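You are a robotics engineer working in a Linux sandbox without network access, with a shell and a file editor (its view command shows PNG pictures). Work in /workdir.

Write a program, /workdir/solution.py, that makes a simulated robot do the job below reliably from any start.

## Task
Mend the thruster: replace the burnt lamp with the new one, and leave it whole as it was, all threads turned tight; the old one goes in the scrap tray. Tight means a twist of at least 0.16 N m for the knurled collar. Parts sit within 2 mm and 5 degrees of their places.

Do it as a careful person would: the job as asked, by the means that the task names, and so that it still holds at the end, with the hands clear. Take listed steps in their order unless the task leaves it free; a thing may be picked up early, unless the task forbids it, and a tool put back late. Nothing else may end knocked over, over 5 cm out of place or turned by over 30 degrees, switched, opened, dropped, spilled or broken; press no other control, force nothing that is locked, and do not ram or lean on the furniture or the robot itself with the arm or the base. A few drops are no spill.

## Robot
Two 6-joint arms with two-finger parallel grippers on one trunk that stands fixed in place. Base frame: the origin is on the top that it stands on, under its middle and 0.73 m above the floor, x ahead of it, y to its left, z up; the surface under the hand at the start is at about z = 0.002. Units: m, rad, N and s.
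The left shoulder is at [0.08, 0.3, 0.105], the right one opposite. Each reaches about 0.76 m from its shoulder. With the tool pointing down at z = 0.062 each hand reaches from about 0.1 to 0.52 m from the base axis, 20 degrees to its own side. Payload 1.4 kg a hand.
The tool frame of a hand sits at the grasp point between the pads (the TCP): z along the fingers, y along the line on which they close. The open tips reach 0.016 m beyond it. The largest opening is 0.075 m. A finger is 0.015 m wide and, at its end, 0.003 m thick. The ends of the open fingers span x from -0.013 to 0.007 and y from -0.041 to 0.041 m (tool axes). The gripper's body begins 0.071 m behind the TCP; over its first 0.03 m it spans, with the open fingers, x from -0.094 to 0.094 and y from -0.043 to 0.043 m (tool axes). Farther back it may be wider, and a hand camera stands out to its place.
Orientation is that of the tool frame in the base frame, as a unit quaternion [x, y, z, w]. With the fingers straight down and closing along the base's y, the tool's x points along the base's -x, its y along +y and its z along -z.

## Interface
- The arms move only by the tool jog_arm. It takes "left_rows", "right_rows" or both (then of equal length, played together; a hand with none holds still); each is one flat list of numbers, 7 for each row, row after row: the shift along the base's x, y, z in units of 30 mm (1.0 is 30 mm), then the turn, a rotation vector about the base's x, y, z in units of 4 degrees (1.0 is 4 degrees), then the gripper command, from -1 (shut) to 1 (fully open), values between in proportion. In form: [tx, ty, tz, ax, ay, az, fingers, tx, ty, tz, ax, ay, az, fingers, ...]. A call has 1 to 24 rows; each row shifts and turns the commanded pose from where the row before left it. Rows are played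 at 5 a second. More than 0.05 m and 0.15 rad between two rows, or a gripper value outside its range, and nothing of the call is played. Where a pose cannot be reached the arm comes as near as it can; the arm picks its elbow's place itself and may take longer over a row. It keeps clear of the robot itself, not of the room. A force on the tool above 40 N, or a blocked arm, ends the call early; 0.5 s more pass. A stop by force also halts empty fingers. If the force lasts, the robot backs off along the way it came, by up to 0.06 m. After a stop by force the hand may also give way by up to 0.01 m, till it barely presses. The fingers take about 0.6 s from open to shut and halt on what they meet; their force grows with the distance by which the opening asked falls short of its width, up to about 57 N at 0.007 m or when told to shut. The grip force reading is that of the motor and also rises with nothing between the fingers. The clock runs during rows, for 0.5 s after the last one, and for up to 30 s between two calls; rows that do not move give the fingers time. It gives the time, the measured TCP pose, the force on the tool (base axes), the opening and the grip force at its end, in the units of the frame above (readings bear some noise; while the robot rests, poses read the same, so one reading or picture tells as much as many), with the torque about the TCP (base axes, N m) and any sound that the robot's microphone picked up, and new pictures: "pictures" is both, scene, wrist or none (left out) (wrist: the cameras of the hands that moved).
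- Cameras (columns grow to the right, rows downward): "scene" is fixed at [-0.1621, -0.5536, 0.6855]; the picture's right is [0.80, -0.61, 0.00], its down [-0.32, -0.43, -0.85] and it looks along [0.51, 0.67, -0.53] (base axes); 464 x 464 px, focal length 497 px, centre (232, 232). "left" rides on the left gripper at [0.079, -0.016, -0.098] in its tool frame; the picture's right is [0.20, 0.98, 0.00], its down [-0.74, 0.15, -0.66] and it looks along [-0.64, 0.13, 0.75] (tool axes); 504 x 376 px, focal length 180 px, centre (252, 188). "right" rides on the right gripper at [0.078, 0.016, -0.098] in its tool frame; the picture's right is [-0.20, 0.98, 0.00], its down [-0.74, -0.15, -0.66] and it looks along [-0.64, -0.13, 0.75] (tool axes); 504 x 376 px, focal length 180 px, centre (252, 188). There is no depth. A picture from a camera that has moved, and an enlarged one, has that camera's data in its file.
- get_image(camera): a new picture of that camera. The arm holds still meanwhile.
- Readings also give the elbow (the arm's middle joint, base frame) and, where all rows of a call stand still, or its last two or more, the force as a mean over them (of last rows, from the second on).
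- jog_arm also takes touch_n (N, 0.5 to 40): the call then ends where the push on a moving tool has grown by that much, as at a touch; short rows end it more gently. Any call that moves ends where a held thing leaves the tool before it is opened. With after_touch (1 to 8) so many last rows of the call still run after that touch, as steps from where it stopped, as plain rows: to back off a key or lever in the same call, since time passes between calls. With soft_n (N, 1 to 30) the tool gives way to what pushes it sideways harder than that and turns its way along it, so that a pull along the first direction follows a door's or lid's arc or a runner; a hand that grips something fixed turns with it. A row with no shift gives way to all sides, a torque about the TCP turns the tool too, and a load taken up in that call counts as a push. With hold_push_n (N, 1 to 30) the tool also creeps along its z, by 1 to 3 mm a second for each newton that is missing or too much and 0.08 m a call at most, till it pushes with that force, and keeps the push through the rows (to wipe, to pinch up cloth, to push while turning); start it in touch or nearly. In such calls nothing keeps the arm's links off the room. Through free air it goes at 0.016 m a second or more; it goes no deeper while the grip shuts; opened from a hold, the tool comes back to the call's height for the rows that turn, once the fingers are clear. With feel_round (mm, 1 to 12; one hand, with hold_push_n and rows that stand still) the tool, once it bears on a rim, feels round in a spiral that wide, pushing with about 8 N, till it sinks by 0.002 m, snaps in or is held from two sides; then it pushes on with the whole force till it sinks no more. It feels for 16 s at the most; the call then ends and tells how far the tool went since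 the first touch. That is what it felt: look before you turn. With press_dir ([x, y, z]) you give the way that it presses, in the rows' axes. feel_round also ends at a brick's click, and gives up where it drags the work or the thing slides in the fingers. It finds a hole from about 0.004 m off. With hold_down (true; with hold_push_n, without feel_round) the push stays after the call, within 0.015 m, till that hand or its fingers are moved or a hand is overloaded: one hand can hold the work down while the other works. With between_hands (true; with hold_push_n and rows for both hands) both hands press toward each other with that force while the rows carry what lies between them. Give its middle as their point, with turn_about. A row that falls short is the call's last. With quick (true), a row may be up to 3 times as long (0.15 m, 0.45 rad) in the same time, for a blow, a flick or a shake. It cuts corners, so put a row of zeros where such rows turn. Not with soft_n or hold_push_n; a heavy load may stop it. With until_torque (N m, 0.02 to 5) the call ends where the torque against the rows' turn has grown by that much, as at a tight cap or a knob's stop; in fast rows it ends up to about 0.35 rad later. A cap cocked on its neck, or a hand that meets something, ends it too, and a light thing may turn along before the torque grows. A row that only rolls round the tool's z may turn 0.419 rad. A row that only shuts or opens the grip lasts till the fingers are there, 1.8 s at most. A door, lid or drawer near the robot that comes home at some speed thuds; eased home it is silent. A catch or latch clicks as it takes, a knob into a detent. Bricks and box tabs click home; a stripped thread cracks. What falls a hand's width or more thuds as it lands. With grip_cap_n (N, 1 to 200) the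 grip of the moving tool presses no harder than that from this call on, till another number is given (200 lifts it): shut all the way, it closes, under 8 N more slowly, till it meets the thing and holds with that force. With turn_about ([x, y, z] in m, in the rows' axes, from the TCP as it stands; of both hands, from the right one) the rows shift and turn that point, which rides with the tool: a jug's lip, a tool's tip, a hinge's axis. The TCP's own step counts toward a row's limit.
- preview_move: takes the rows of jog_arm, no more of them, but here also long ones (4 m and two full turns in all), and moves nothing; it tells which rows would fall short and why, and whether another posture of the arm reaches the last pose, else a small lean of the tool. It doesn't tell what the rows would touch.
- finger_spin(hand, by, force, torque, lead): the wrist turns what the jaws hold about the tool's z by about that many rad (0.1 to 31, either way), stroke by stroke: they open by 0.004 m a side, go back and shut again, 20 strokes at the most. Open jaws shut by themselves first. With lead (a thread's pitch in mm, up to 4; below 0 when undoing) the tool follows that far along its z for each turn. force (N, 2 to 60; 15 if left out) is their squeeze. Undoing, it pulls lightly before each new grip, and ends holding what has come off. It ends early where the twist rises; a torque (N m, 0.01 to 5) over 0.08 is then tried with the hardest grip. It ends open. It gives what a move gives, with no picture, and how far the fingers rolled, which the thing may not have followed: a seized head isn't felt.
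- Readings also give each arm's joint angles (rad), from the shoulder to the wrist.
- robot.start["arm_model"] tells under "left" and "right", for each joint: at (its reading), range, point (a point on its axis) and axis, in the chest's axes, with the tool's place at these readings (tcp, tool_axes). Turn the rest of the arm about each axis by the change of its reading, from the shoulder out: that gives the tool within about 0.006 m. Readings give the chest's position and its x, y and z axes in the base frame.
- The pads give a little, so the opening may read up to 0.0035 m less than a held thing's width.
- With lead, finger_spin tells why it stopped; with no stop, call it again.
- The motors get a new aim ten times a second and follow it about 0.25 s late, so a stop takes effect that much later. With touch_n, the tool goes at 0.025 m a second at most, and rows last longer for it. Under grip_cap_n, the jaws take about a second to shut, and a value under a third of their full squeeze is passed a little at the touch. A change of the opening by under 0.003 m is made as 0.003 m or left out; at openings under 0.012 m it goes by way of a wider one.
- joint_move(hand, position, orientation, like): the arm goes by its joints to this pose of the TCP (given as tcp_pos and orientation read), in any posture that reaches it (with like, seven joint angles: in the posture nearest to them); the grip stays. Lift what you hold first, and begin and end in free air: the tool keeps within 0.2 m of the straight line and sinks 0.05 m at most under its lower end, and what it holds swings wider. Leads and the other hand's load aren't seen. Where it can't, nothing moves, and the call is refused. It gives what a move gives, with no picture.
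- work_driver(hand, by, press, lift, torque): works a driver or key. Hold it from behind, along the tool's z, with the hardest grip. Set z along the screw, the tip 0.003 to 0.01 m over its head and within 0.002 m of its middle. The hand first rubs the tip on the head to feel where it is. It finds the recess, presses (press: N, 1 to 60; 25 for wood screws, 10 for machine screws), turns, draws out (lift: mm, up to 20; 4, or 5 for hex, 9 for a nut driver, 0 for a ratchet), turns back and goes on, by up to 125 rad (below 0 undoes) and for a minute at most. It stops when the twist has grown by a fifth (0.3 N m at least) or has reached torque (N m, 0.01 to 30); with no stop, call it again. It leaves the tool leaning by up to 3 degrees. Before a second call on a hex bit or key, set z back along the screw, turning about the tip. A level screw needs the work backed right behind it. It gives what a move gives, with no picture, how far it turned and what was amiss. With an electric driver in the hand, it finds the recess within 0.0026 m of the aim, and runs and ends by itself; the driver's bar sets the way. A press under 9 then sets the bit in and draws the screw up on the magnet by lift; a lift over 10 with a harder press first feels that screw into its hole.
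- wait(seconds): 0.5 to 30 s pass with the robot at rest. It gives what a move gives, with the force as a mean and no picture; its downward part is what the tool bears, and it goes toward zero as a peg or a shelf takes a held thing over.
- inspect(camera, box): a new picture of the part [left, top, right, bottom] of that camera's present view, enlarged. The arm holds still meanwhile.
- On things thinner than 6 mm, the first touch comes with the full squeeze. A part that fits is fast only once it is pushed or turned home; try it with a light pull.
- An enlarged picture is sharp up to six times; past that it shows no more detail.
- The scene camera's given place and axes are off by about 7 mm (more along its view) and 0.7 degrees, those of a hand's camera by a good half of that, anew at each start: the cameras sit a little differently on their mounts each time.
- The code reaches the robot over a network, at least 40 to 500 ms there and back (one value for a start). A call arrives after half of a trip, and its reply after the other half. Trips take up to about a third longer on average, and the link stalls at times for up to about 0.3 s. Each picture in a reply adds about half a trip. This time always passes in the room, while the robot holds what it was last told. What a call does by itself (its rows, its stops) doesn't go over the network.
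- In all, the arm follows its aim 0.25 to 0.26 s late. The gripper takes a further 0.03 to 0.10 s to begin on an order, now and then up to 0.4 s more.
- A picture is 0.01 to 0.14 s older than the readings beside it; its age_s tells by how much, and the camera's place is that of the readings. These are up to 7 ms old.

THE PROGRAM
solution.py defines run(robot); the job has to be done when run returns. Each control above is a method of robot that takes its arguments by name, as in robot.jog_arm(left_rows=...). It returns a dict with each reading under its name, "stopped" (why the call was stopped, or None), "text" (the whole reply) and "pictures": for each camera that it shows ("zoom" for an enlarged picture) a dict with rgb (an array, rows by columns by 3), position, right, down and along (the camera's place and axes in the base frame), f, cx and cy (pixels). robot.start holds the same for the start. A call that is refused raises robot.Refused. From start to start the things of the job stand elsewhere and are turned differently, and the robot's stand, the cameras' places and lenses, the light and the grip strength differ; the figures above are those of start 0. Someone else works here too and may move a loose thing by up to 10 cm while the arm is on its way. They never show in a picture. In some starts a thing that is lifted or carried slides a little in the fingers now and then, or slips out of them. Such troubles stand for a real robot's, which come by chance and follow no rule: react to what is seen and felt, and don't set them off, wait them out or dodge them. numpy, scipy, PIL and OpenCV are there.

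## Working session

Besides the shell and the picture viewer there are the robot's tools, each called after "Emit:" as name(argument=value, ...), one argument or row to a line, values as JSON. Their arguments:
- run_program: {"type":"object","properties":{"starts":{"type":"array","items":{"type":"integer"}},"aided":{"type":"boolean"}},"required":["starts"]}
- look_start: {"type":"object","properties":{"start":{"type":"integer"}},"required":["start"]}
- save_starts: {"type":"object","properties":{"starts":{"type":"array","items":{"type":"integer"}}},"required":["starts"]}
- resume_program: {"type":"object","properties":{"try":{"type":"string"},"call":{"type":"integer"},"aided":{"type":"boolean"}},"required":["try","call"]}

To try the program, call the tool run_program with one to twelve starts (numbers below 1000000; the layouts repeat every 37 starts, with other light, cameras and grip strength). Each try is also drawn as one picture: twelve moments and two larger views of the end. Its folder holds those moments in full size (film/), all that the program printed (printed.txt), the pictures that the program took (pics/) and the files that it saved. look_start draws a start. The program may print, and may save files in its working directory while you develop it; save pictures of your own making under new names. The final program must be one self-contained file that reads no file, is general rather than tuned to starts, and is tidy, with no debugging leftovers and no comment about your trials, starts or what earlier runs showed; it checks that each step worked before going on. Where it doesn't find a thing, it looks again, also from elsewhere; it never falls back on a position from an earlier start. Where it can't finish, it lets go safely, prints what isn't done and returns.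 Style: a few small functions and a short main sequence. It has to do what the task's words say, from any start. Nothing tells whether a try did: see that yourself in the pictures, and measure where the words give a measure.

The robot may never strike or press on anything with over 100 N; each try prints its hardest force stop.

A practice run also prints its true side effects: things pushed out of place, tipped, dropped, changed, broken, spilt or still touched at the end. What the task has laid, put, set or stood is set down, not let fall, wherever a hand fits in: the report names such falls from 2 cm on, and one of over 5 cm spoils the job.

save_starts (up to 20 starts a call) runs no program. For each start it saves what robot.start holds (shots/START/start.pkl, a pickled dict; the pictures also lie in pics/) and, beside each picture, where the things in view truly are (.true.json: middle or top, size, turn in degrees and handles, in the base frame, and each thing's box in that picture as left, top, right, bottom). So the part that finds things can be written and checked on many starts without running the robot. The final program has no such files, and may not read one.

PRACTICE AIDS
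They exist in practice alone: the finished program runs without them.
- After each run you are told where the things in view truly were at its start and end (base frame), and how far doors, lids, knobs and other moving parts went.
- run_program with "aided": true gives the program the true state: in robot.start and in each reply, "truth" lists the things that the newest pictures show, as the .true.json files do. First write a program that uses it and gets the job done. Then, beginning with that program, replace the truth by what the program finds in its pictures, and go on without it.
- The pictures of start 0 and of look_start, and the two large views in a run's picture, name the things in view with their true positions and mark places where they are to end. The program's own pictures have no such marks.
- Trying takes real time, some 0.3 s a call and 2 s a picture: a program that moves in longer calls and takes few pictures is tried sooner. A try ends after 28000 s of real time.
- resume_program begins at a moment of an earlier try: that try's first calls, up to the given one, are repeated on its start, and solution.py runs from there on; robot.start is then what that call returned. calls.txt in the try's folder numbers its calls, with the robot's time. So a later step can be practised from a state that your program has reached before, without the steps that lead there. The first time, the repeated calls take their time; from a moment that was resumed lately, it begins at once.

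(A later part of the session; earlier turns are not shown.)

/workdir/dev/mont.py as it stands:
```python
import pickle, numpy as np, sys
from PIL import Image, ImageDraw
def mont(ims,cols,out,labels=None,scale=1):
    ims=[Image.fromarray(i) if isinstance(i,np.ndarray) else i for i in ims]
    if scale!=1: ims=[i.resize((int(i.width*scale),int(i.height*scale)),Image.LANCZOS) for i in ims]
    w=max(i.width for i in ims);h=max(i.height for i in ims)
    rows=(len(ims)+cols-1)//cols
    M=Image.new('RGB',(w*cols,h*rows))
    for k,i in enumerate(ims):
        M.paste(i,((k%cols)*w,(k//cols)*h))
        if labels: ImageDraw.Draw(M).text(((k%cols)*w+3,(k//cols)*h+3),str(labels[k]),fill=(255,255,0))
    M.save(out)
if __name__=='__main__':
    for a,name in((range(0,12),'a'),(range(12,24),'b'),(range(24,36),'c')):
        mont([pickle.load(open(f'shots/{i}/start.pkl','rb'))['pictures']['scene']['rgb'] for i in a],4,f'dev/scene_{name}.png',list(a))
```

```bash
cd /workdir && cat solution.py && wc -l dev/prog.py && sed -n 1,400p dev/prog.py
```

```text
import sys; sys.path.insert(0,'/workdir/dev')
import wrap
def run(robot): wrap.run(robot)
848 dev/prog.py
"""Replaces the thruster's burnt lamp, with the left arm.

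The arm's readings are off by degrees, so the hand camera takes its bearings from the ruling of the cutting mat.
The round parts are measured by laying their outlines on enlarged pictures, both at rest and in the hand.
A pose is a 4 x 4 matrix; that of a part sits at the middle of its foot, that of the neck at its top.
"""
from collections import namedtuple

import cv2
import numpy as np
from scipy.optimize import least_squares
from scipy.spatial.transform import Rotation as Rot

MAT_Z, CELL, NECK_Z, TRAY_FLOOR_Z, TRAVEL_Z = 0.002, 0.01, 0.114, 0.0065, 0.178
UP = np.array([0.0, 0.0, 1.0])
PLAN = np.dstack(np.meshgrid(np.arange(0.05, 0.62, 0.002), np.arange(-0.2, 0.48, 0.002), 0.0, indexing="ij"))

# The hand, in the tool's axes. It leans outward at work, since the wrist can't point it straight down that high.
CAMERA_AT = np.array([0.0786, -0.0164, -0.0975])
CAMERA_AXES = Rot.from_quat([-0.2722, -0.2212, 0.5913, 0.7262]).as_matrix()
TIP_CORNER, PAD = np.array([0.005, 0.0015, 0.016]), np.array([0, 0, 0.016])
HULL = np.array([(x, y, z) for x in np.linspace(-0.094, 0.094, 9) for y in (-0.045, 0, 0.045) for z in (-0.071, -0.13)]
                + [t * CAMERA_AT + (1 - t) * PAD for t in (0.2, 0.4, 0.6, 0.8)])
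OPEN, LEAN = 0.075, np.radians(15)

# Colours as log red/green, log blue/green and log brightness, each less the mat's, and how far they may stray.
RED = (1.3, -0.39, -0.2), (0.4, 0.25, 0.9)
ORANGE = (0.88, -1.26, 0.0), (0.3, 0.4, 0.9)
BRASS = (0.5, -1.5, 0.1), (0.25, 0.5, 0.9)
GREEN = (-0.55, -0.7, -0.7), (0.35, 0.3, 0.9)
PALE = (0.27, -0.33, 0.7), (0.2, 0.2, 0.6)
SOOT = (0.42, -0.36, -0.8), (0.3, 0.25, 0.5)

# profile: (radius, height) from the foot's rim up and inward; grip: the pads' ends over the foot;
# seat: the foot over the neck's top in the whole thruster.
Part = namedtuple("Part", "profile colour grip seat")
LAMP = np.array([(10, 0), (10, 18.15), (9.75, 18.7), (0, 18.7)]) / 1000
CAGE = np.array([(15.05, 0), (15.05, 13.95), (13, 13.95)]) / 1000
DOME = np.array([(21.05, 0), (21.05, 3), (18.05, 3)]
                + [(18.05 * np.cos(a), 18.3 + 16.8 * np.sin(a)) for a in np.radians(range(0, 91, 5))]) / 1000
COLLAR = np.array([(27.5, 0), (27.5, 13.9), (26, 15.5), (18.25, 15.5), (18.25, 13)]) / 1000
NECK = np.array([(22, -8.1), (22, -1.1), (21, 0), (10.25, 0), (10.25, -5)]) / 1000
PARTS = {
    "neck": Part(NECK, BRASS, 0, 0),
    "burnt lamp": Part(LAMP, SOOT, 0.0115, -0.0083),
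    "new lamp": Part(LAMP, GREEN, 0.0115, -0.0083),
    "cage": Part(CAGE, PALE, 0.004, 0),
    "dome": Part(DOME, ORANGE, 0.007, 0),
    "collar": Part(COLLAR, PALE, 0.004, -0.0075),
}
THREAD = 0.006


class Trouble(Exception):
    """The job can't go on."""


class Missed(Exception):
    """A part is not where the hand needs it; the step has to begin again."""


# ---------------------------------------------------------------- geometry

def turn(rotvec):
    return Rot.from_rotvec(rotvec).as_matrix()


def frame(place, axes=np.eye(3)):
    pose = np.eye(4)
    pose[:3, :3], pose[:3, 3] = axes, place
    return pose


def apply(pose, points):
    return np.asarray(points) @ pose[:3, :3].T + pose[:3, 3]


def gap(a, b):
    """The shift and the turn that lead from one pose to another."""
    return np.r_[b[:3, 3] - a[:3, 3], Rot.from_matrix(b[:3, :3] @ a[:3, :3].T).as_rotvec()]


def moved(pose, step):
    step = np.r_[step, 0, 0, 0]
    return frame(pose[:3, 3] + step[:3], turn(step[3:6]) @ pose[:3, :3])


def apart(a, b):
    return np.linalg.norm(np.asarray(a)[..., :2] - np.asarray(b)[..., :2], axis=-1)


# ---------------------------------------------------------------- pictures

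def blur(image, sigma):
    return cv2.GaussianBlur(np.asarray(image, np.float32), (0, 0), sigma)


def lookup(image, uv):
    uv = uv.astype(np.float32)
    return cv2.remap(image, uv[..., 0], uv[..., 1], cv2.INTER_LINEAR)


class View:
    """A picture and the pose of its camera."""

    def __init__(self, picture, pose):
        self.rgb, self.f, self.pose = picture["rgb"], picture["f"], pose
        self.centre = np.array([picture["cx"], picture["cy"]]) - 0.5
        self.size = np.array(self.rgb.shape[1::-1])

    def ray(self, uv):
        return self.pose[:3, :3] @ np.r_[(uv - self.centre) / self.f, 1]

    def pixel(self, points):
        local = (np.asarray(points) - self.pose[:3, 3]) @ self.pose[:3, :3]
        return local[..., :2] / np.maximum(local[..., 2:], 1e-3) * self.f + self.centre

    def sample(self, image, points):
        return lookup(np.asarray(image, np.float32), self.pixel(points))

    def mat(self):
        r, g, b = np.moveaxis(blur(self.rgb, 1.5), -1, 0)
        return (b > 1.22 * r) & (b > 1.06 * g) & (g > 1.04 * r) & (b > 30)

    def likeness(self, colour):
        logs = np.log(blur(self.rgb, 0.6) + 8)
        r, g, b = np.moveaxis(logs - np.median(logs[self.mat()], axis=0), -1, 0)
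        return np.exp(-(((np.dstack([r - g, b - g, (r + g + b) / 3]) - colour[0]) / colour[1]) ** 2).sum(-1))


def fit_to_ruling(view, origin):
    """Refines the view's pose on the mat's ruling; origin is a crossing of two bold lines.
    Returns how far the bold lines lie from where origin puts them, or None without a sure fit."""
    mask = cv2.erode(view.mat().astype(np.float32), np.ones((5, 5)))
    grey = np.log(view.rgb.sum(-1) + 30.0)
    lines = mask * np.clip(grey - blur(grey * mask, view.f / 45) / (blur(mask, view.f / 45) + 1e-6), -0.15, 0.25)
    ahead = (view.pose[:3, 3] + 0.3 * view.pose[2, 3] * view.pose[:3, 2])[:2]
    middle = origin + np.round((ahead - origin) / (5 * CELL)) * 5 * CELL
    ticks = np.arange(-240, 240) * CELL / 8
    offsets = np.meshgrid(ticks, ticks, indexing="ij")
    plane = np.dstack([offsets[0] + middle[0], offsets[1] + middle[1], 0 * offsets[0] + MAT_Z])
    k, nodes = 2 * np.pi / CELL, plane[4::8, 4::8]

    def phase(step, where):
        eye, rays = view.pose[:3, 3] + step[:3], (nodes[where] - view.pose[:3, 3]) @ turn(step[3:]).T
        return k * (eye + rays * (MAT_Z - eye[2]) / rays[:, 2:] - nodes[where])[:, :2]

    for rough in (True, True, False, False):
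        flat, seen = view.sample(lines, plane), view.sample(mask, plane)
        good = blur(seen, 6)[4::8, 4::8] > 0.6
        if good.sum() < 60:
            return None
        waves = np.dstack([(blur(flat * np.cos(k * a), 7) - 1j * blur(flat * np.sin(k * a), 7))[4::8, 4::8] * good
                           for a in offsets])
        if rough:  # the change of phase between neighbouring cells doesn't wrap round
            i, j = np.nonzero(good[:-1, :-1])
            near, far = (np.r_[i, i], np.r_[j, j]), (np.r_[i + 1, i], np.r_[j, j + 1])
            wave = waves[far] * waves[near].conj()
            weight, first = np.abs(wave) ** 0.5, np.zeros(6)
            miss = lambda s: np.r_[(weight * (phase(s, far) - phase(s, near) - np.angle(wave))).ravel(), 100 * s[:2]]
        else:
            wave = waves[good]
            mean = np.angle(wave.sum(0))
            weight, first = np.abs(wave), np.r_[mean / k, 0, 0, 0, 0]
            miss = lambda s: (weight * (phase(s, good) - mean - np.angle(wave / np.exp(1j * mean)))).ravel()
        weight = np.minimum(weight / (np.percentile(weight, 70) + 1e-9), 1)
        fit = least_squares(miss, first, loss="cauchy", f_scale=0.05 if rough else 0.15, x_scale=[0.2] * 3 + [1] * 3)
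        view.pose = moved(view.pose, fit.x)
    if (np.abs(wave.sum(0)) < 0.9 * np.abs(wave).sum(0)).any():
        return None
    every_fifth = lambda image, axis: image.sum(axis)[::8].reshape(-1, 5).sum(0)
    bold = np.array([(every_fifth(flat, axis) / (every_fifth(seen, axis) + 1)).argmax() for axis in (1, 0)])
    return ((bold + 2) % 5 - 2) * CELL


def eye_from_fingertips(view, width):
    """The camera's place on the hand, from a view (in the tool's axes) of the dark fingertips over the mat."""
    blue = cv2.resize(blur(view.rgb[..., 2], 0.7), None, fx=4, fy=4, interpolation=cv2.INTER_CUBIC)
    rows, columns = (np.indices(blue.shape) - 1.5) / 4
    middle, half, rays = TIP_CORNER * [1, 0, 1], np.array([0, width / 2 + TIP_CORNER[1], 0]), []
    for side in (-1, 1):
        tip = view.pixel(middle + side * half) + [0, 15]
        for reach in (60, 14):
            near = (abs(columns - tip[0]) < reach) & (abs(rows - tip[1]) < reach)
            dark = near & (blue <= np.percentile(blue[near], [4, 60]).mean())
            _, labels, stats, _ = cv2.connectedComponentsWithStats(dark.astype(np.uint8))
            finger = labels == 1 + stats[1:, 4].argmax()
            top = rows[finger].min()
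            tip = np.array([columns[finger & (rows < top + 2.5)].mean(), top])
        rays.append(view.ray(tip))
    depth, miss = np.linalg.lstsq(np.c_[-rays[0], rays[1]], 2 * half, rcond=None)[:2]
    return middle - depth @ rays / 2 if miss.sum() < 0.001 ** 2 else None


def hidden(profile, points, eye):
    """Which points, given like the eye in a part's axes, lie behind that part."""
    outer = profile[:profile[:, 1].argmax() + 1]
    way = (eye - points) / np.linalg.norm(eye - points, axis=1, keepdims=True)
    path = points[:, None] + way[:, None] * np.geomspace(0.001, 0.08, 50)[:, None]
    solid = np.interp(path[..., 2], outer[:, 1], outer[:, 0], left=0, right=0)
    return (np.hypot(path[..., 0], path[..., 1]) < solid - 0.0002).any(1)


def outline(profile, eye):
    """Points on a round part's rims and flanks as the eye sees them, with their directions, in the part's axes."""
    bearing, distance = np.arctan2(eye[1], eye[0]), np.hypot(*eye[:2])
    ring = lambda r, z, a: np.c_[r * np.cos(a + bearing), r * np.sin(a + bearing), z + 0 * a]
    points, tangents, last = [], [], np.array([1.0, 0.0])
    for (r, z), side in zip(profile, np.diff(profile, axis=0)):
        n, way = round(np.hypot(*side) * 1000), side / np.hypot(*side)
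        a = np.linspace(0, 2 * np.pi, int(r * 6000), endpoint=False)
        facing = [dz * (distance * np.cos(a) - r) > dr * (eye[2] - z) for dr, dz in (last, way)]
        a = a[(facing[0] != facing[1]) | (last @ way < 0.98)]
        points.append(ring(r, z, a))
        tangents.append(ring(1, 0, a + np.pi / 2))
        grazing = (r + (eye[2] - z) * way[0] / way[1]) / distance if way[1] > 0 else 1
        for sign in (-1, 1) if n and abs(grazing) < 1 else ():
            t, a = (np.arange(n) + 0.5) / n, np.full(n, sign * np.arccos(grazing))
            points.append(ring(r + side[0] * t, z + side[1] * t, a))
            tangents.append(ring(*way, a))
        last = way
    return np.vstack(points), np.vstack(tangents)


def trace(view, profile, pose, others):
    """An outline as far as the view shows it: its points in the part's axes, their pixels and normals."""
    eye = view.pose[:3, 3]
    points, tangents = outline(profile, apply(np.linalg.inv(pose), eye))
    uv = view.pixel(apply(pose, points))
    along = view.pixel(apply(pose, points + 1e-4 * tangents)) - uv
    seen = ((uv > 2) & (uv < view.size - 3)).all(1)
    for other, place in [(profile, pose), *others]:
        back = np.linalg.inv(place)
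        seen &= ~hidden(other, apply(back @ pose, points), apply(back, eye))
    normals = along[:, ::-1] * [1, -1] / np.linalg.norm(along, axis=1, keepdims=True)
    return points[seen], uv[seen], normals[seen]


def edges(view, sigma, uv, normals):
    """The change of colour across an outline at the pixels uv[point, trial]."""
    soft = blur(np.sqrt(view.rgb + 10.0) * 20, sigma)
    across, down = (lookup(cv2.Sobel(soft, cv2.CV_32F, *way) / 8, uv) for way in ((1, 0), (0, 1)))
    nx, ny = normals.T[:, :, None, None]
    square, aslant = np.linalg.norm([across * nx + down * ny, down * nx - across * ny], axis=-1)
    return np.maximum(square - 0.7 * aslant, 0) * sigma


def fit_part(view, profile, guess, reach, others, loose):
    """Lays an outline on the picture's edges, up to reach from the guess; only a loose part may rise or tilt.
    Returns its pose and the share of the outline that was found."""
    pixels = reach * view.f / np.linalg.norm(guess[:3, 3] - view.pose[:3, 3])
    spread = np.array([0.01, 0.01, 0.01, 0.1, 0.1, 0] if loose else [0.01, 0.01, 0, 0, 0, 0])
    pose, step = guess, np.zeros(6)
    for window in (None, 5, 3, 2, 1.5):
        points, uv, normals = trace(view, profile, pose, others)
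        if len(points) < 40:
            return guess, 0
        if window is None:
            pace = max(1.5, pixels / 20)
            shifts = np.mgrid[-pixels:pixels:pace, -pixels:pixels:pace].reshape(2, -1).T
            strength = edges(view, pace, uv[:, None] + shifts, normals)
            goal, weight = uv + shifts[(strength / (strength + 6)).sum(0).argmax()], 1
        else:
            offsets = np.arange(-window, window + 0.01, 0.125)
            strength = edges(view, 1.0, uv[:, None] + normals[:, None] * offsets[:, None], normals)
            best = (strength * np.exp(-0.5 * (offsets / window) ** 2 * (window > 2))).argmax(1)
            peak = strength.max(1) * (best > 0) * (best < len(offsets) - 1)
            goal, weight = uv + normals * offsets[best, None], np.clip(peak / 4 - 0.4, 0, 1)
        miss = lambda s: ((view.pixel(apply(moved(guess, s * spread), points)) - goal) * normals).sum(1)
        step = least_squares(lambda s: np.r_[weight * miss(s), 0.5 * s], step, loss="cauchy",
                             f_scale=0.25 * (window or 100)).x
        pose = moved(guess, step * spread)
    return pose, np.mean(np.minimum(3 * weight, 1) * (abs(miss(step)) < 0.8))


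def coloured_spots(view, part, z):
    """The places where a patch of the part's colour and size suggests that it stands at this height."""
    radius, top = part.profile.max(0)
    flat = view.sample(view.likeness(part.colour), PLAN + UP * (z + 0.6 * top))
    response = blur(flat, radius * 300) - blur(flat, radius * 900)
    peaks = (response == cv2.dilate(response, np.ones((15, 15)))) & (response > 0.03)
    return (PLAN[peaks] + UP * z)[np.argsort(-response[peaks])[:3]]


def tray_in(view):
    """The middle of the tray's floor, if the view shows the whole tray."""
    red = view.sample(view.likeness(RED), PLAN + UP * 0.013) > 0.3
    for blob in cv2.findContours(red.astype(np.uint8), cv2.RETR_EXTERNAL, cv2.CHAIN_APPROX_NONE)[0]:
        (column, row), sides, _ = cv2.minAreaRect(blob)
        if 0.072 < min(sides) * 0.002 < 0.125 and 0.092 < max(sides) * 0.002 < 0.145:
            return PLAN[round(row), round(column)] + UP * TRAY_FLOOR_Z
    return None


# ---------------------------------------------------------------- the arm

class Arm:
    """The arm's kinematics."""

    def __init__(self, model, chest):
        joints = [i for i, axis in enumerate(model["axis"]) if any(axis)]
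        self.axes = [model["axis"][i] / np.linalg.norm(model["axis"][i]) for i in joints]
        self.points = np.array(model["point"])[joints] + chest
        self.home, self.range = np.array(model["at"])[joints], np.array(model["range"])[joints]
        self.tool = frame(np.add(model["tcp"], chest), Rot.from_matrix(np.transpose(model["tool_axes"])).as_matrix())

    def chain(self, q):
        pose, links = np.eye(4), []
        for axis, point, angle in zip(self.axes, self.points, q - self.home):
            links.append((pose[:3, :3] @ axis, apply(pose, point)))
            axes = turn(axis * angle)
            pose = pose @ frame(point - axes @ point, axes)
        pose = pose @ self.tool
        return pose, np.array([np.r_[np.cross(axis, pose[:3, 3] - point), axis] for axis, point in links]).T

    def pose(self, q):
        return self.chain(q)[0]

    def joints(self, pose, q):
        for _ in range(30):
            now, jacobian = self.chain(q)
            step = np.linalg.solve(jacobian, gap(now, pose))
            q = q + step * min(1, 0.4 / (np.abs(step).max() + 1e-12))
            if np.abs(step).max() < 1e-4:
                break
        return q


class Hand:
    """The left hand in the mat's frame. q are the joints as read, aim as commanded; bias makes either true."""

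    def __init__(self, robot):
        self.robot, self.arm = robot, Arm(robot.start["arm_model"]["left"], robot.start["chest position"])
        self.shoulder, self.mount = self.arm.points[0, :2], frame(CAMERA_AT, CAMERA_AXES)
        self.lens, self.origin = robot.start["pictures"]["left"], None
        self.q, self.bias, self.jaws = self.arm.home, np.zeros(6), 1.0
        self.read(robot.start)
        self.aim = self.q

    def read(self, reply):
        pose = frame(reply["left_tcp_pos"], Rot.from_quat(reply["left_orientation"]).as_matrix())
        self.q, self.width = self.arm.joints(pose, self.q), reply["left_width"]
        self.force, self.torque = reply["left_force"][2], reply["left_ft_torque"][2]

    @property
    def pose(self):
        return self.arm.pose(self.q + self.bias)

    @property
    def goal(self):
        return self.arm.pose(self.aim + self.bias)

    def stance(self, place, spin=0.0, lean=LEAN):
        """The pose with the pads' ends at this place, leaning outward and then spun about the vertical."""
        out = place[:2] - self.shoulder
        axes = turn(UP * (np.arctan2(out[1], out[0]) + spin)) @ turn([0, np.pi - lean, 0])
        return frame(place - axes @ PAD, axes)

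    def can_reach(self, pose):
        q = self.arm.joints(pose, self.arm.home) - self.bias
        return (q > self.arm.range[:, 0] + 0.03).all() and (q < self.arm.range[:, 1] - 0.03).all()

    def reach(self, pose):
        """The joint readings for this pose; the tool leans farther outward where the wrist's limit demands it."""
        out = np.r_[pose[:2, 3] - self.shoulder, 0]
        q = self.arm.joints(pose, self.aim + self.bias)
        while q[3] - self.bias[3] > self.arm.range[3, 1] - 0.015:
            pose = moved(pose, np.r_[0, 0, 0, 0.005 * np.cross(out, UP) / np.linalg.norm(out)])
            q = self.arm.joints(pose, q)
        return q - self.bias

    def follow(self, poses, rest=0, **options):
        """Plays a row for each pose. Returns whether the arm got through them."""
        for first in range(0, len(poses), 20):
            rows, last = [], self.arm.pose(self.aim)
            for pose in poses[first:first + 20]:
                self.aim = self.reach(pose)
                step, last = gap(last, self.arm.pose(self.aim)), self.arm.pose(self.aim)
                rows += [*step[:3] / 0.03, *np.degrees(step[3:]) / 4, self.jaws]
            rows += [0, 0, 0, 0, 0, 0, self.jaws] * rest
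            reply = self.robot.jog_arm(left_rows=[float(x) for x in rows], pictures="none", **options)
            self.read(reply)
            if reply["stopped"] or "out of reach" in reply["text"]:
                self.aim = self.q
                return False
        return True

    def move(self, pose, pace=0.025):
        start, self.aim = self.pose, self.q
        step = gap(start, pose)
        n = int(max(np.linalg.norm(step[:3]) / pace, np.linalg.norm(step[3:]) / 0.11)) + 1
        return self.follow([moved(start, step * (i + 1) / n) for i in range(n)])

    def swing(self, centre, angle, rise=0.0, **options):
        """Turns the hand about the vertical through centre; it rises during the first rows."""
        start, n = moved(self.goal, -centre), int(abs(angle) / 0.12) + 1
        return self.follow([frame(centre + UP * rise * min(1, i / 3), turn(UP * angle * i / n)) @ start
                            for i in range(1, n + 1)], **options)

    def settle(self, pose, within=0.0007):
```

```bash
cd /workdir && sed -n 400,900p dev/prog.py
```

```text
    def settle(self, pose, within=0.0007):
        """Makes up for what the soft joints fall short."""
        for _ in range(8):
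            miss = gap(self.pose, pose)
            if np.linalg.norm(miss[:3] * [1, 1, 0.7]) < within and np.linalg.norm(miss[3:]) < 0.015:
                return
            self.follow([moved(self.goal, 0.8 * miss)])

    def steer(self, pose, step, patience=1):
        """Goes straight up or down to the pose, step by step, till something bears against it so many times.
        Returns the height that is left."""
        way, forces, load = np.sign(gap(self.pose, pose)[2]), [], 0
        for _ in range(60):
            miss = gap(self.pose, pose)
            if way * miss[2] < 0 or patience == 0:
                break
            ahead = 0 if load > 3 else way * min(step, max(0.002, way * miss[2] / 2))
            if not self.follow([moved(self.goal, np.r_[0.5 * miss[:2], ahead, 0.3 * miss[3:]])]):
                break
            forces.append(self.force)
            load = way * (np.median(forces[:5]) - self.force)
            patience -= load > 3 and way * (miss[2] - gap(self.pose, pose)[2]) < 0.0007
        return way * gap(self.pose, pose)[2]

    def grip(self, width, force=20):
        self.jaws = 2 * min(width, OPEN) / OPEN - 1
        self.follow([self.goal], rest=3, grip_cap_n=force)

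    def look(self):
        """A whole picture; where it shows enough of the mat, it corrects the hand's pose."""
        view = View(self.robot.get_image(camera="left")["pictures"]["left"], self.pose @ self.mount)
        off = fit_to_ruling(view, np.zeros(2) if self.origin is None else self.origin)
        view.sure = off is not None
        if not view.sure:
            view.pose = self.pose @ self.mount
            return view
        if self.origin is None:
            self.origin, off = off, 0
        view.pose[:2, 3] -= off
        self.bias = self.arm.joints(view.pose @ np.linalg.inv(self.mount), self.q + self.bias) - self.q
        return view

    def zoom(self, points):
        """An enlarged picture that takes in these points."""
        whole = View(self.lens, self.pose @ self.mount)
        uv = whole.pixel(points)
        half = whole.size / 2 * np.clip((np.ptp(uv, axis=0) / whole.size).max(), 1 / 6, 1)
        middle = np.clip((uv.min(0) + uv.max(0)) / 2, half, whole.size - half)
        box = [round(x) for x in np.r_[middle - half, middle + half]]
        return View(self.robot.inspect(camera="left", box=box)["pictures"]["zoom"], whole.pose)

    def find_eye(self):
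        view = self.zoom(apply(self.pose, [PAD + [0, y, 0] for y in (-0.06, 0.06)]))
        view.pose = frame(CAMERA_AT, CAMERA_AXES)
        return eye_from_fingertips(view, self.width)


# ---------------------------------------------------------------- the bench

class Bench:
    """Where the things are: at has the parts' poses, stack names those on the thruster, hold is the held one's pose
    in the tool's axes, and bare marks the cells of PLAN that were seen as bare mat."""

    def __init__(self, hand):
        self.hand, self.at, self.tray = hand, {}, None
        self.stack, self.held, self.hold = ["neck", "burnt lamp", "cage", "dome", "collar"], None, None
        self.bare = np.zeros(PLAN.shape[:2], bool)

    def place(self, name):
        return self.at[name][:3, 3]

    def seat(self, name):
        return self.place("neck") + UP * PARTS[name].seat

    def move_thruster(self, place):
        for name in self.stack:
            self.at[name] = frame([*place[:2], self.place(name)[2] if name in self.at else NECK_Z + PARTS[name].seat])

    def measure(self, name, reach=0.005, guess=None, loose=False):
        """Looks for a part near its last place or a guess, and notes where it is. Returns whether it was there."""
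        hand, profile = self.hand, PARTS[name].profile
        if self.held:
            self.at[self.held] = hand.pose @ self.hold
        guess = self.at[name] if guess is None else guess
        radius, top = profile.max(0) + [reach, 0.002]
        rim = [(radius * np.cos(a), radius * np.sin(a), z) for a in np.arange(0, 6.2, 0.5) for z in (-0.004, top)]
        others = [(PARTS[other].profile, pose) for other, pose in self.at.items()
                  if other != name and apart(pose[:3, 3], guess[:3, 3]) < 0.08]
        pose, share = fit_part(hand.zoom(apply(guess, rim)), profile, guess, reach, others, loose)
        if share < 0.4:
            return False
        self.at[name] = pose
        if name == self.held:
            self.hold = np.linalg.inv(hand.pose) @ pose
        return True

    def room(self, pose):
        """How far the hand, and its camera's line of sight, stay from the thruster and the shoulder."""
        hull = apply(pose, HULL)
        columns = (self.place("neck"), 0.03, 0.165), (self.hand.shoulder, 0.06, 0.2)
        return min(apart(hull[hull[:, 2] < top], middle).min(initial=1) - radius for middle, radius, top in columns)

    def best_spin(self, place):
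        """The hand's spin for work at this place on the bench."""
        def merit(spin):
            low, high = (self.hand.stance(place + UP * z, spin) for z in (0.005, 0.06))
            fits = self.hand.can_reach(low) and self.hand.can_reach(high)
            return min(self.room(low), 0.025) - 0.003 * abs(spin) - (not fits)
        return max(np.radians(range(-105, 106, 15)), key=merit)

    def travel(self, pose):
        """Takes the hand to a pose by way of the height that clears the thruster."""
        hand = self.hand
        lifted = lambda low: moved(low, UP * max(0, TRAVEL_Z - apply(low, PAD)[2]))
        way = [lifted(hand.pose), lifted(pose)] if apart(hand.pose[:3, 3], pose[:3, 3]) > 0.02 else []
        for stop in way + [pose]:
            if np.abs(gap(hand.pose, stop)).max() > 0.002 and not hand.move(stop):
                self.feel_held()
                raise Trouble("the arm was stopped on its way")

    def feel_held(self):
        if self.held and self.hand.width < 1.5 * PARTS[self.held].profile[0, 0]:
            name, self.held = self.held, None
            self.at.pop(name)
            raise Missed(f"the {name} slipped out of the fingers")

    def see_held(self):
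        self.feel_held()
        if not any(self.measure(self.held, reach, loose=True) for reach in (0.004, 0.012)):
            raise Trouble(f"the {self.held} can't be made out in the hand")

    def carrying(self, place, spin=0.0):
        """The hand's pose that has the held part upright with its foot at this place."""
        pose = self.hand.stance(place, spin)
        axes = turn(np.cross((pose @ self.hold)[:3, 2], UP)) @ pose[:3, :3]
        return frame(place - axes @ self.hold[:3, 3], axes)

    def lookouts(self):
        """Views of the bench from one place after another."""
        for radius, bearing in ((0.15, -35), (0.15, -5), (0.15, -60), (0.22, -20), (0.22, -50), (0.3, 0), (0.3, -55),
                                (0.32, -25), (0.22, 10), (0.2, -75)):
            out = radius * np.array([np.cos(np.radians(bearing)), np.sin(np.radians(bearing))])
            self.travel(self.hand.stance(np.r_[self.hand.shoulder + out, 0.185], lean=np.radians(12)))
            view = self.hand.look()
            if view.sure:
                self.bare |= view.sample(view.mat(), PLAN + UP * MAT_Z) > 0.5
                yield view

    def spot(self, view, name):
        """Tries the places at which the view shows a part's colour. Returns whether the part is at one of them."""
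        part, mounted = PARTS[name], name in self.stack
        spots = coloured_spots(view, part, NECK_Z + part.seat if mounted else MAT_Z)
        found = any(self.measure(name, 0.014, frame(spot)) for spot in spots)
        if found and mounted:
            self.move_thruster(self.place(name))
        return found

    def search(self, name):
        if not any(self.spot(view, name) for view in self.lookouts()):
            raise Trouble(f"the {name} is nowhere to be seen")

    def search_tray(self):
        self.tray = next((tray for tray in map(tray_in, self.lookouts()) if tray is not None), None)
        if self.tray is None:
            raise Trouble("the scrap tray is nowhere to be seen")

    def free_spot(self):
        """A place on the bare mat, near the thruster, with room for a part and the hand."""
        bare = cv2.morphologyEx(self.bare.astype(np.uint8), cv2.MORPH_CLOSE, np.ones((4, 4)))
        for name in set(self.at) - {self.held}:
            bare[apart(PLAN, self.place(name)) < 0.035] = 0
        bare[apart(PLAN, self.tray) < 0.06] = 0
        clear = cv2.distanceTransform(bare, cv2.DIST_L2, 5)[::5, ::5] * 0.002
        spots = PLAN[::5, ::5] + UP * MAT_Z
        usable = (clear > 0.04) & (abs(apart(spots, self.hand.shoulder) - 0.31) < 0.13)
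        if not usable.any():
            raise Trouble("the mat has no room for a part")
        return max(zip(spots[usable], clear[usable]), key=lambda c: min(c[1], 0.055) - 0.05 * apart(
            c[0], self.place("neck")) + min(self.room(self.hand.stance(c[0])), 0.04) / 2)[0]


# ---------------------------------------------------------------- the job

def survey(bench):
    """Finds the camera's place on the hand, the thruster, the new lamp, the tray and the bare mat."""
    hand, eyes, eye = bench.hand, [], None
    hand.move(hand.stance(np.r_[hand.pose[:2, 3], 0.195], lean=np.radians(20)))
    for count, view in enumerate(bench.lookouts(), 1):
        for name in ("dome", "new lamp"):
            if name not in bench.at:
                bench.spot(view, name)
        if bench.tray is None:
            bench.tray = tray_in(view)
        if eye is None and (new := hand.find_eye()) is not None:
            eye = next(((new + old) / 2 for old in eyes if np.linalg.norm(new - old) < 0.0008), None)
            eyes.append(new)
        if count > 3 and eye is not None and bench.tray is not None and {"dome", "new lamp"} <= set(bench.at):
            hand.mount = frame(eye, CAMERA_AXES)
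            hand.look()
            return
    raise Trouble("not all of them are to be seen")


def close_in(bench, name, spin=None):
    """Brings the open fingers round a part, looking at it on the way."""
    hand, part = bench.hand, PARTS[name]
    radius, top = part.profile.max(0)
    if name not in bench.at:
        bench.search(name)
    if spin is None:
        spin = 0 if name in bench.stack else bench.best_spin(bench.place(name))
    bench.travel(hand.stance(bench.place(name) + UP * max(0.05, top + 0.025), spin))
    hand.grip(2 * radius + 0.018)
    for height, reach in ((top + 0.01, 0.014), (part.grip + 0.004, 0.006), (part.grip, 0.005)):
        hand.look()
        if not bench.measure(name, reach):
            hand.move(moved(hand.pose, UP * 0.02))
            bench.search("dome" if name == "collar" and name in bench.stack else name)
            raise Missed(f"the {name} has moved")
        pose = hand.stance(bench.place(name) + UP * height, spin)
        hand.settle(pose) if height == part.grip else hand.move(pose, 0.01)


def shut_on(bench, name, force=20):
    hand = bench.hand
    hand.grip(0, force)
    bench.held, bench.hold = name, np.linalg.inv(hand.pose) @ bench.at[name]
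    bench.feel_held()


def let_go(bench):
    name, bench.held = bench.held, None
    bench.at[name] = bench.hand.pose @ bench.hold
    bench.hand.grip(bench.hand.width + 0.013)


def stroke_span(bench):
    """How far the hand can swing each way while it holds the collar."""
    hand, place = bench.hand, bench.seat("collar") + UP * (THREAD + 0.01)
    spans = np.radians([60, 50, 40, 30])
    return next((a for a in spans if all(hand.can_reach(hand.stance(place, s)) for s in (-a, a))), spans[-1])


def regrip(bench, spin, force=20):
    """Lets go of the collar, swings back and grips it anew. Returns how far it stands above its seat."""
    hand = bench.hand
    let_go(bench)
    axes = hand.stance(bench.place("collar"), spin)[:3, :3] @ hand.pose[:3, :3].T
    hand.swing(bench.place("collar"), Rot.from_matrix(axes).as_rotvec()[2])
    hand.look()
    if not bench.measure("collar", guess=frame(bench.place("collar")), loose=True):
        raise Trouble("the collar can't be made out on the neck")
    bench.move_thruster(bench.place("collar"))
    hand.settle(hand.stance(bench.place("collar") + UP * PARTS["collar"].grip, spin), 0.001)
    shut_on(bench, "collar", force)
    return bench.place("collar")[2] - bench.seat("collar")[2]


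def unscrew(bench):
    """Turns the collar, stroke by stroke, till a light pull lifts it."""
    hand, span, height, force = bench.hand, stroke_span(bench), 0, 20
    close_in(bench, "collar", -span)
    shut_on(bench, "collar", force)
    for _ in range(30):
        near_end = height + 0.002 * span / np.pi > THREAD - 0.0007
        hand.swing(bench.place("collar"), 2 * span, 0.003, **{"until_torque": 0.25} if near_end else {})
        if near_end and hand.steer(moved(hand.pose, UP * 0.007), 0.002) < 0.002:
            hand.swing(bench.place("collar"), -span)
            return
        before, height = height, regrip(bench, -span, force)
        force = 20 if height > before + 0.0002 else 35
    raise Trouble("the collar doesn't come off")


def pick_up(bench, name):
    hand, mounted = bench.hand, name in bench.stack
    if mounted and name == "collar":
        unscrew(bench)
    else:
        close_in(bench, name)
        shut_on(bench, name)
    if mounted:
        left = hand.steer(bench.carrying(bench.place(name) + UP * 0.035), 0.005)
        bench.feel_held()
        if left > 0.01:
            raise Trouble(f"the {name} is stuck")
        bench.stack.remove(name)
    else:
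        hand.move(moved(hand.pose, UP * 0.035), 0.01)
    bench.see_held()


def hover(bench, place):
    """Carries the held part over a place on the bench. Returns the hand's spin and what it sees there."""
    spin = bench.best_spin(place)
    bench.travel(bench.carrying(place + UP * 0.085, spin))
    return spin, bench.hand.look()


def set_down(bench, place, spin):
    hand, name = bench.hand, bench.held
    bench.travel(bench.carrying(place + UP * 0.02, spin))
    hand.look()
    bench.see_held()
    left = hand.steer(bench.carrying(place - UP * 0.001, spin), 0.005)
    bench.feel_held()
    if left > 0.005:
        raise Trouble(f"something is in the way of the {name}")
    let_go(bench)
    hand.move(moved(hand.pose, UP * 0.05), 0.012)
    hand.look()
    if not bench.measure(name, 0.008, frame([*bench.place(name)[:2], place[2]])):
        bench.at.pop(name)


def park(bench):
    """Stands the held part on the bare mat."""
    while True:
        place = bench.free_spot()
        spin, view = hover(bench, place)
        near = apart(PLAN, place) < 0.028
        if view.sample(view.mat(), PLAN + UP * MAT_Z)[near].mean() > 0.93:
            return set_down(bench, place, spin)
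        bench.bare[near] = False


def scrap(bench):
    """Stands the held part in the tray."""
    for _ in range(4):
        spin, view = hover(bench, bench.tray)
        tray = tray_in(view)
        if tray is None:
            bench.search_tray()
        elif apart(tray, bench.tray) > 0.015:
            bench.tray = tray
        else:
            return set_down(bench, tray, spin)
    raise Trouble("the scrap tray can't be reached")


def lower_onto_neck(bench, rest):
    """Lowers the held part along the neck's axis till its foot rests so far over the neck's top."""
    hand = bench.hand
    clear = {"dome": 0.03, "collar": 0.042}.get(bench.held, 0.02)
    for _ in range(8):
        bench.travel(bench.carrying(bench.place("neck") + UP * clear))
        hand.look()
        bench.see_held()
        if not bench.measure("neck", 0.012):
            bench.search("neck")
            continue
        hand.settle(bench.carrying(bench.place("neck") + UP * clear), 0.0012)
        left = hand.steer(bench.carrying(bench.place("neck") + UP * (rest - 0.002)), 0.003, patience=5)
        bench.feel_held()
        if left < 0.004:
            return
        hand.steer(bench.carrying(bench.place("neck") + UP * clear), 0.006)
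    raise Trouble(f"the {bench.held} doesn't go down to its place")


def mount(bench):
    """Seats the held part on the thruster and checks that it is centred."""
    hand, name = bench.hand, bench.held
    lower_onto_neck(bench, PARTS[name].seat)
    let_go(bench)
    bench.stack.append(name)
    bench.at[name] = frame(bench.seat(name))
    hand.move(moved(hand.pose, UP * 0.045), 0.01)
    hand.look()
    if not (bench.measure("neck") and bench.measure(name)) or apart(bench.place(name), bench.place("neck")) > 0.0013:
        raise Missed(f"the {name} is not on its seat")


def nip_up(bench, span, idle):
    """Turns the collar in small steps. Returns whether it has come to its stop with a firm twist."""
    twists = []
    for _ in range(int(2 * span / 0.07)):
        bench.hand.swing(bench.place("collar"), -0.07)
        twists.append(bench.hand.torque - idle)
        if np.sum(np.array(twists) > 0.33) > 1 or np.sum(np.array(twists) > 0.2) > 6:
            return True
    return False


def screw_on(bench):
    """Sets the held collar on the thread and turns it tight."""
    hand, span, height = bench.hand, stroke_span(bench), THREAD
    lower_onto_neck(bench, PARTS["collar"].seat + THREAD)
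    bench.stack.append("collar")
    bench.at["collar"] = hand.pose @ bench.hold
    hand.swing(bench.place("collar"), -span, until_torque=0.25)
    idle = [hand.torque]
    for _ in range(30):
        height = regrip(bench, span, 20 if height > 0.002 else 35)
        if height > 0.0011:
            hand.swing(bench.place("collar"), -2 * span, -0.002, until_torque=0.25)
            idle.append(hand.torque)
        elif nip_up(bench, span, np.median(idle)):
            let_go(bench)
            hand.move(moved(hand.pose, UP * 0.06), 0.01)
            return
    raise Trouble("the collar doesn't turn tight")


def carry(bench, name, deliver):
    """Picks a part up and delivers it; begins again where it has moved, slipped or come to sit askew."""
    for _ in range(6):
        try:
            pick_up(bench, name)
            return deliver(bench)
        except Missed as miss:
            print(f"Once more: {miss}.")
    raise Trouble(f"the {name} keeps getting away")


def withdraw(bench):
    """Sets down what the hand still holds and takes it clear of the work."""
    hand = bench.hand
    try:
        if bench.held and bench.held not in bench.stack:
            park(bench)
    except (Trouble, Missed) as trouble:
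        print(f"Can't set the part down: {trouble}.")
    hand.grip(hand.width + 0.013)
    hand.move(moved(hand.pose, UP * max(0, 0.21 - hand.pose[2, 3])), 0.012)


STEPS = [
    ("find the thruster, the new lamp and the scrap tray", survey),
    ("take the collar off", carry, "collar", park),
    ("take the dome off", carry, "dome", park),
    ("take the cage off", carry, "cage", park),
    ("put the burnt lamp in the scrap tray", carry, "burnt lamp", scrap),
    ("put the new lamp in", carry, "new lamp", mount),
    ("put the cage back", carry, "cage", mount),
    ("put the dome back", carry, "dome", mount),
    ("screw the collar tight", carry, "collar", screw_on),
]


def run(robot):
    bench = Bench(Hand(robot))
    for number, (what, step, *arguments) in enumerate(STEPS):
        try:
            step(bench, *arguments)
        except (Trouble, robot.Refused) as trouble:
            print(f"Can't {what}: {trouble}. Not done:", "; ".join(left[0] for left in STEPS[number:]))
            break
    withdraw(bench)
```

```bash
cd /workdir && cat dev/wrap.py && cat dev/pm.py && ls runs dev
```

```text
"""dev-only: runs prog with logging"""
import sys, pickle, time, copy, functools, numpy as np
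sys.path.insert(0,'/workdir/dev')
import prog as P
np.set_printoptions(precision=1,suppress=True,linewidth=250)
F=None; LOG=[]; LOOKS=[]; S=type('S',(),dict(n=0,truth=None,bench=None,last=None,states={},trace=None))
def out(*a): print(f'[{S.n}]',*a,file=F,flush=True)
def mm(p): return np.round(np.asarray(p)*1e3,1)
def truth(*names):
    return ' '.join(f"{t['name']}{t['centre']}y{t['yaw']:.0f}t{t['tilt']}" for t in S.truth or [] if 'centre' in t and any(n in t['name'] for n in names))
def tname(n): return {'new lamp':'lamp','neck':'body'}.get(n,n)
class Spy:
    def __init__(s,robot): s.robot=robot; s.start=robot.start; s.Refused=robot.Refused; S.truth=robot.start.get('truth')
    def __getattr__(s,name):
        def call(**kw):
            r=getattr(s.robot,name)(**kw); S.n+=1; S.last=r
            if r.get('truth'): S.truth=r['truth']
            ex=[l for l in r['text'].split('\n') if l and not l.startswith(('t:','left_','right_','chest','left joints allow','right joints allow','head pan','truth')) and 'times; it has' not in l and l!='taken']
            if ex or r['stopped']: out(f'  !! {name}:',r['stopped'] or '',*ex, 'w',r['left_width'])
            if S.trace is not None and name=='jog_arm': S.trace.append(r)
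            return r
        return call
def hook(owner,name):
    def deco(f):
        orig=getattr(owner,name); setattr(owner,name,lambda *a,**k:f(orig,*a,**k))
    return deco
def pname(profile): return {id(P.LAMP):'lamp',id(P.CAGE):'cage',id(P.DOME):'dome',id(P.COLLAR):'collar',id(P.NECK):'neck'}[id(profile)]
@hook(P,'fit_part')
def _(o,view,profile,guess,reach,others,loose):
    T,sc=o(view,profile,guess,reach,others,loose); b=S.bench
    LOG.append(dict(n=S.n,name=S.name,view=view,guess=guess,reach=reach,others=others,loose=loose,T=T,sc=sc,held=b.held,tool=b.hand.pose,width=b.hand.width,truth=S.truth))
    extra=''
    if b.held==S.name: H=np.linalg.inv(b.hand.pose)@T; extra=f'hold{mm(H[:3,3])}{np.degrees(np.arcsin(H[:2,2]))}'
    out(f'   fit {S.name} {mm(T[:3,3])} d{mm(T[:3,3]-guess[:3,3])}',f'tilt{np.degrees(T[:2,2])}' if loose else '',f'sc{sc:.2f}',extra); return T,sc
@hook(P.Bench,'measure')
def _(o,b,name,*a,**k): S.name=name; return o(b,name,*a,**k)
@hook(P.Hand,'look')
def _(o,h):
    before=h.pose; v=o(h); d=P.gap(before,h.pose); LOOKS.append(dict(n=S.n,view=v,truth=S.truth,q=h.q,bias=h.bias,origin=h.origin))
    if not v.sure or np.abs(d[:3]).max()>0.004: out('   look',v.sure,mm(d[:3]),np.degrees(d[3:]),'bias',np.degrees(h.bias))
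    return v
@hook(P.Hand,'find_eye')
def _(o,h): e=o(h); out('   eye',None if e is None else mm(e-P.CAMERA_AT)); return e
@hook(P,'tray_in')
def _(o,v): e=o(v); out('   tray',None if e is None else mm(e)); return e
@hook(P.Bench,'best_spin')
def _(o,b,p): s=o(b,p); out('   spin',round(np.degrees(s)),'at',mm(p),'room',mm(b.room(b.hand.stance(p+P.UP*.005,s)))); return s
@hook(P.Hand,'steer')
def _(o,h,pose,*a,**k):
    S.trace=[]; left=o(h,pose,*a,**k); tr,S.trace=S.trace,None; t=[]
    for r in tr[-12:]:
        e=mm(h.arm.pose(h.arm.joints(P.frame(r['left_tcp_pos'],P.Rot.from_quat(r['left_orientation']).as_matrix()),h.q)+h.bias)[:3,3]-pose[:3,3]); t.append(f"({e[0]},{e[1]},{e[2]}|{r['left_force'][2]:.0f})")
    out('   steer',len(tr),'left',mm(left),*t); return left
@hook(P,'nip_up')
def _(o,b,span,idle):
    S.trace=[]; ok=o(b,span,idle); tr,S.trace=S.trace,None
    out('   nip',ok,'idle',round(idle,2),*[r['left_ft_torque'][2] for r in tr],truth('collar','body')); return ok
for fn in('shut_on','let_go'):
    @hook(P,fn)
    def _(o,b,*a,fn=fn,**k):
        name=b.held or a[0]; T=b.hand.torque; o(b,*a,**k); out(f'  {fn} {name} w{b.hand.width} T{T}',truth(tname(name),*(['body'] if name=='collar' else [])))
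def state(b):
    return dict(n=S.n,bench={k:copy.deepcopy(v) for k,v in b.__dict__.items() if k!='hand'},hand={k:copy.deepcopy(v) for k,v in b.hand.__dict__.items() if k!='robot'})
def run(robot,resume=None,stop=None,then=None):
    """resume=(run folder, step number)"""
    global F
    F=open('trace.txt','w'); spy=Spy(robot); t0=time.time(); steps=list(P.STEPS); first=0; LOG.clear(); LOOKS.clear(); S.n=0; S.states={}
    def staged(i,st):
        def go(b,*a):
            S.bench=b; S.states[i]=state(b); out(f'STEP {i}',st[0],f'real {time.time()-t0:.0f}s',truth('body')); return st[1](b,*a)
        return (st[0],go,*st[2:])
    Bench,Hand=P.Bench,P.Hand
    if resume:
        first=resume[1]; d=pickle.load(open(f'/workdir/runs/{resume[0]}/states.pkl','rb'))[first]; S.n=d['n']
        h=Hand.__new__(Hand); h.__dict__.update(d['hand']); h.robot=spy; h.read(robot.start)
        b=Bench(h); b.__dict__.update(d['bench']); P.Hand=lambda r:h; P.Bench=lambda h:b; S.bench=b
    P.STEPS=[staged(i,s) for i,s in enumerate(steps)][first:stop]
    try:
        if then: then(S.bench)
        else: P.run(spy)
        out('END',f'real {time.time()-t0:.0f}s',truth('body','lamp','cage','dome','collar','tray'))
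    finally:
        P.STEPS=steps; P.Bench,P.Hand=Bench,Hand
        pickle.dump(S.states,open('states.pkl','wb')); pickle.dump(LOG,open('fits.pkl','wb')); pickle.dump(LOOKS,open('looks.pkl','wb'))
import sys,glob; sys.path.insert(0,'/workdir/dev')
from mont import *
# pm.py run pattern start end cols scale
run=glob.glob(f'/workdir/runs/{sys.argv[1]}*')[0]
f=[x for x in sorted(glob.glob(f'{run}/pics/*.png')) if any(k in x.split('/')[-1] for k in sys.argv[2].split(','))]
f=eval('f['+sys.argv[3]+']')
mont([Image.open(x) for x in f],int(sys.argv[4]),'/workdir/dev/m.png',[x.split('/')[-1] for x in f],float(sys.argv[5]))
dev:
__pycache__
act.py
core.py
dbg.py
draw.py
grid.py
kin.py
lib0.py
m.png
m2.png
meas.py
mont.py
pm.py
prog.py
scene_a.png
scene_b.png
scene_c.png
see.py
survey.py
t1.py
t10.py
t11.py
t2.py
t3.py
t4.py
t5.py
t6.py
t7.py
t8.py
t9.py
views.pkl
wrap.py

runs:
002_start1
004_start0
005_start0
006_start0
007_start0
008_start0
009_start0
009_start1
009_start12
009_start7
010_start0
011_start0
012_start0
013_start0
014_start0
015_start0
016_start0
017_start0
018_start0
019_start0
```

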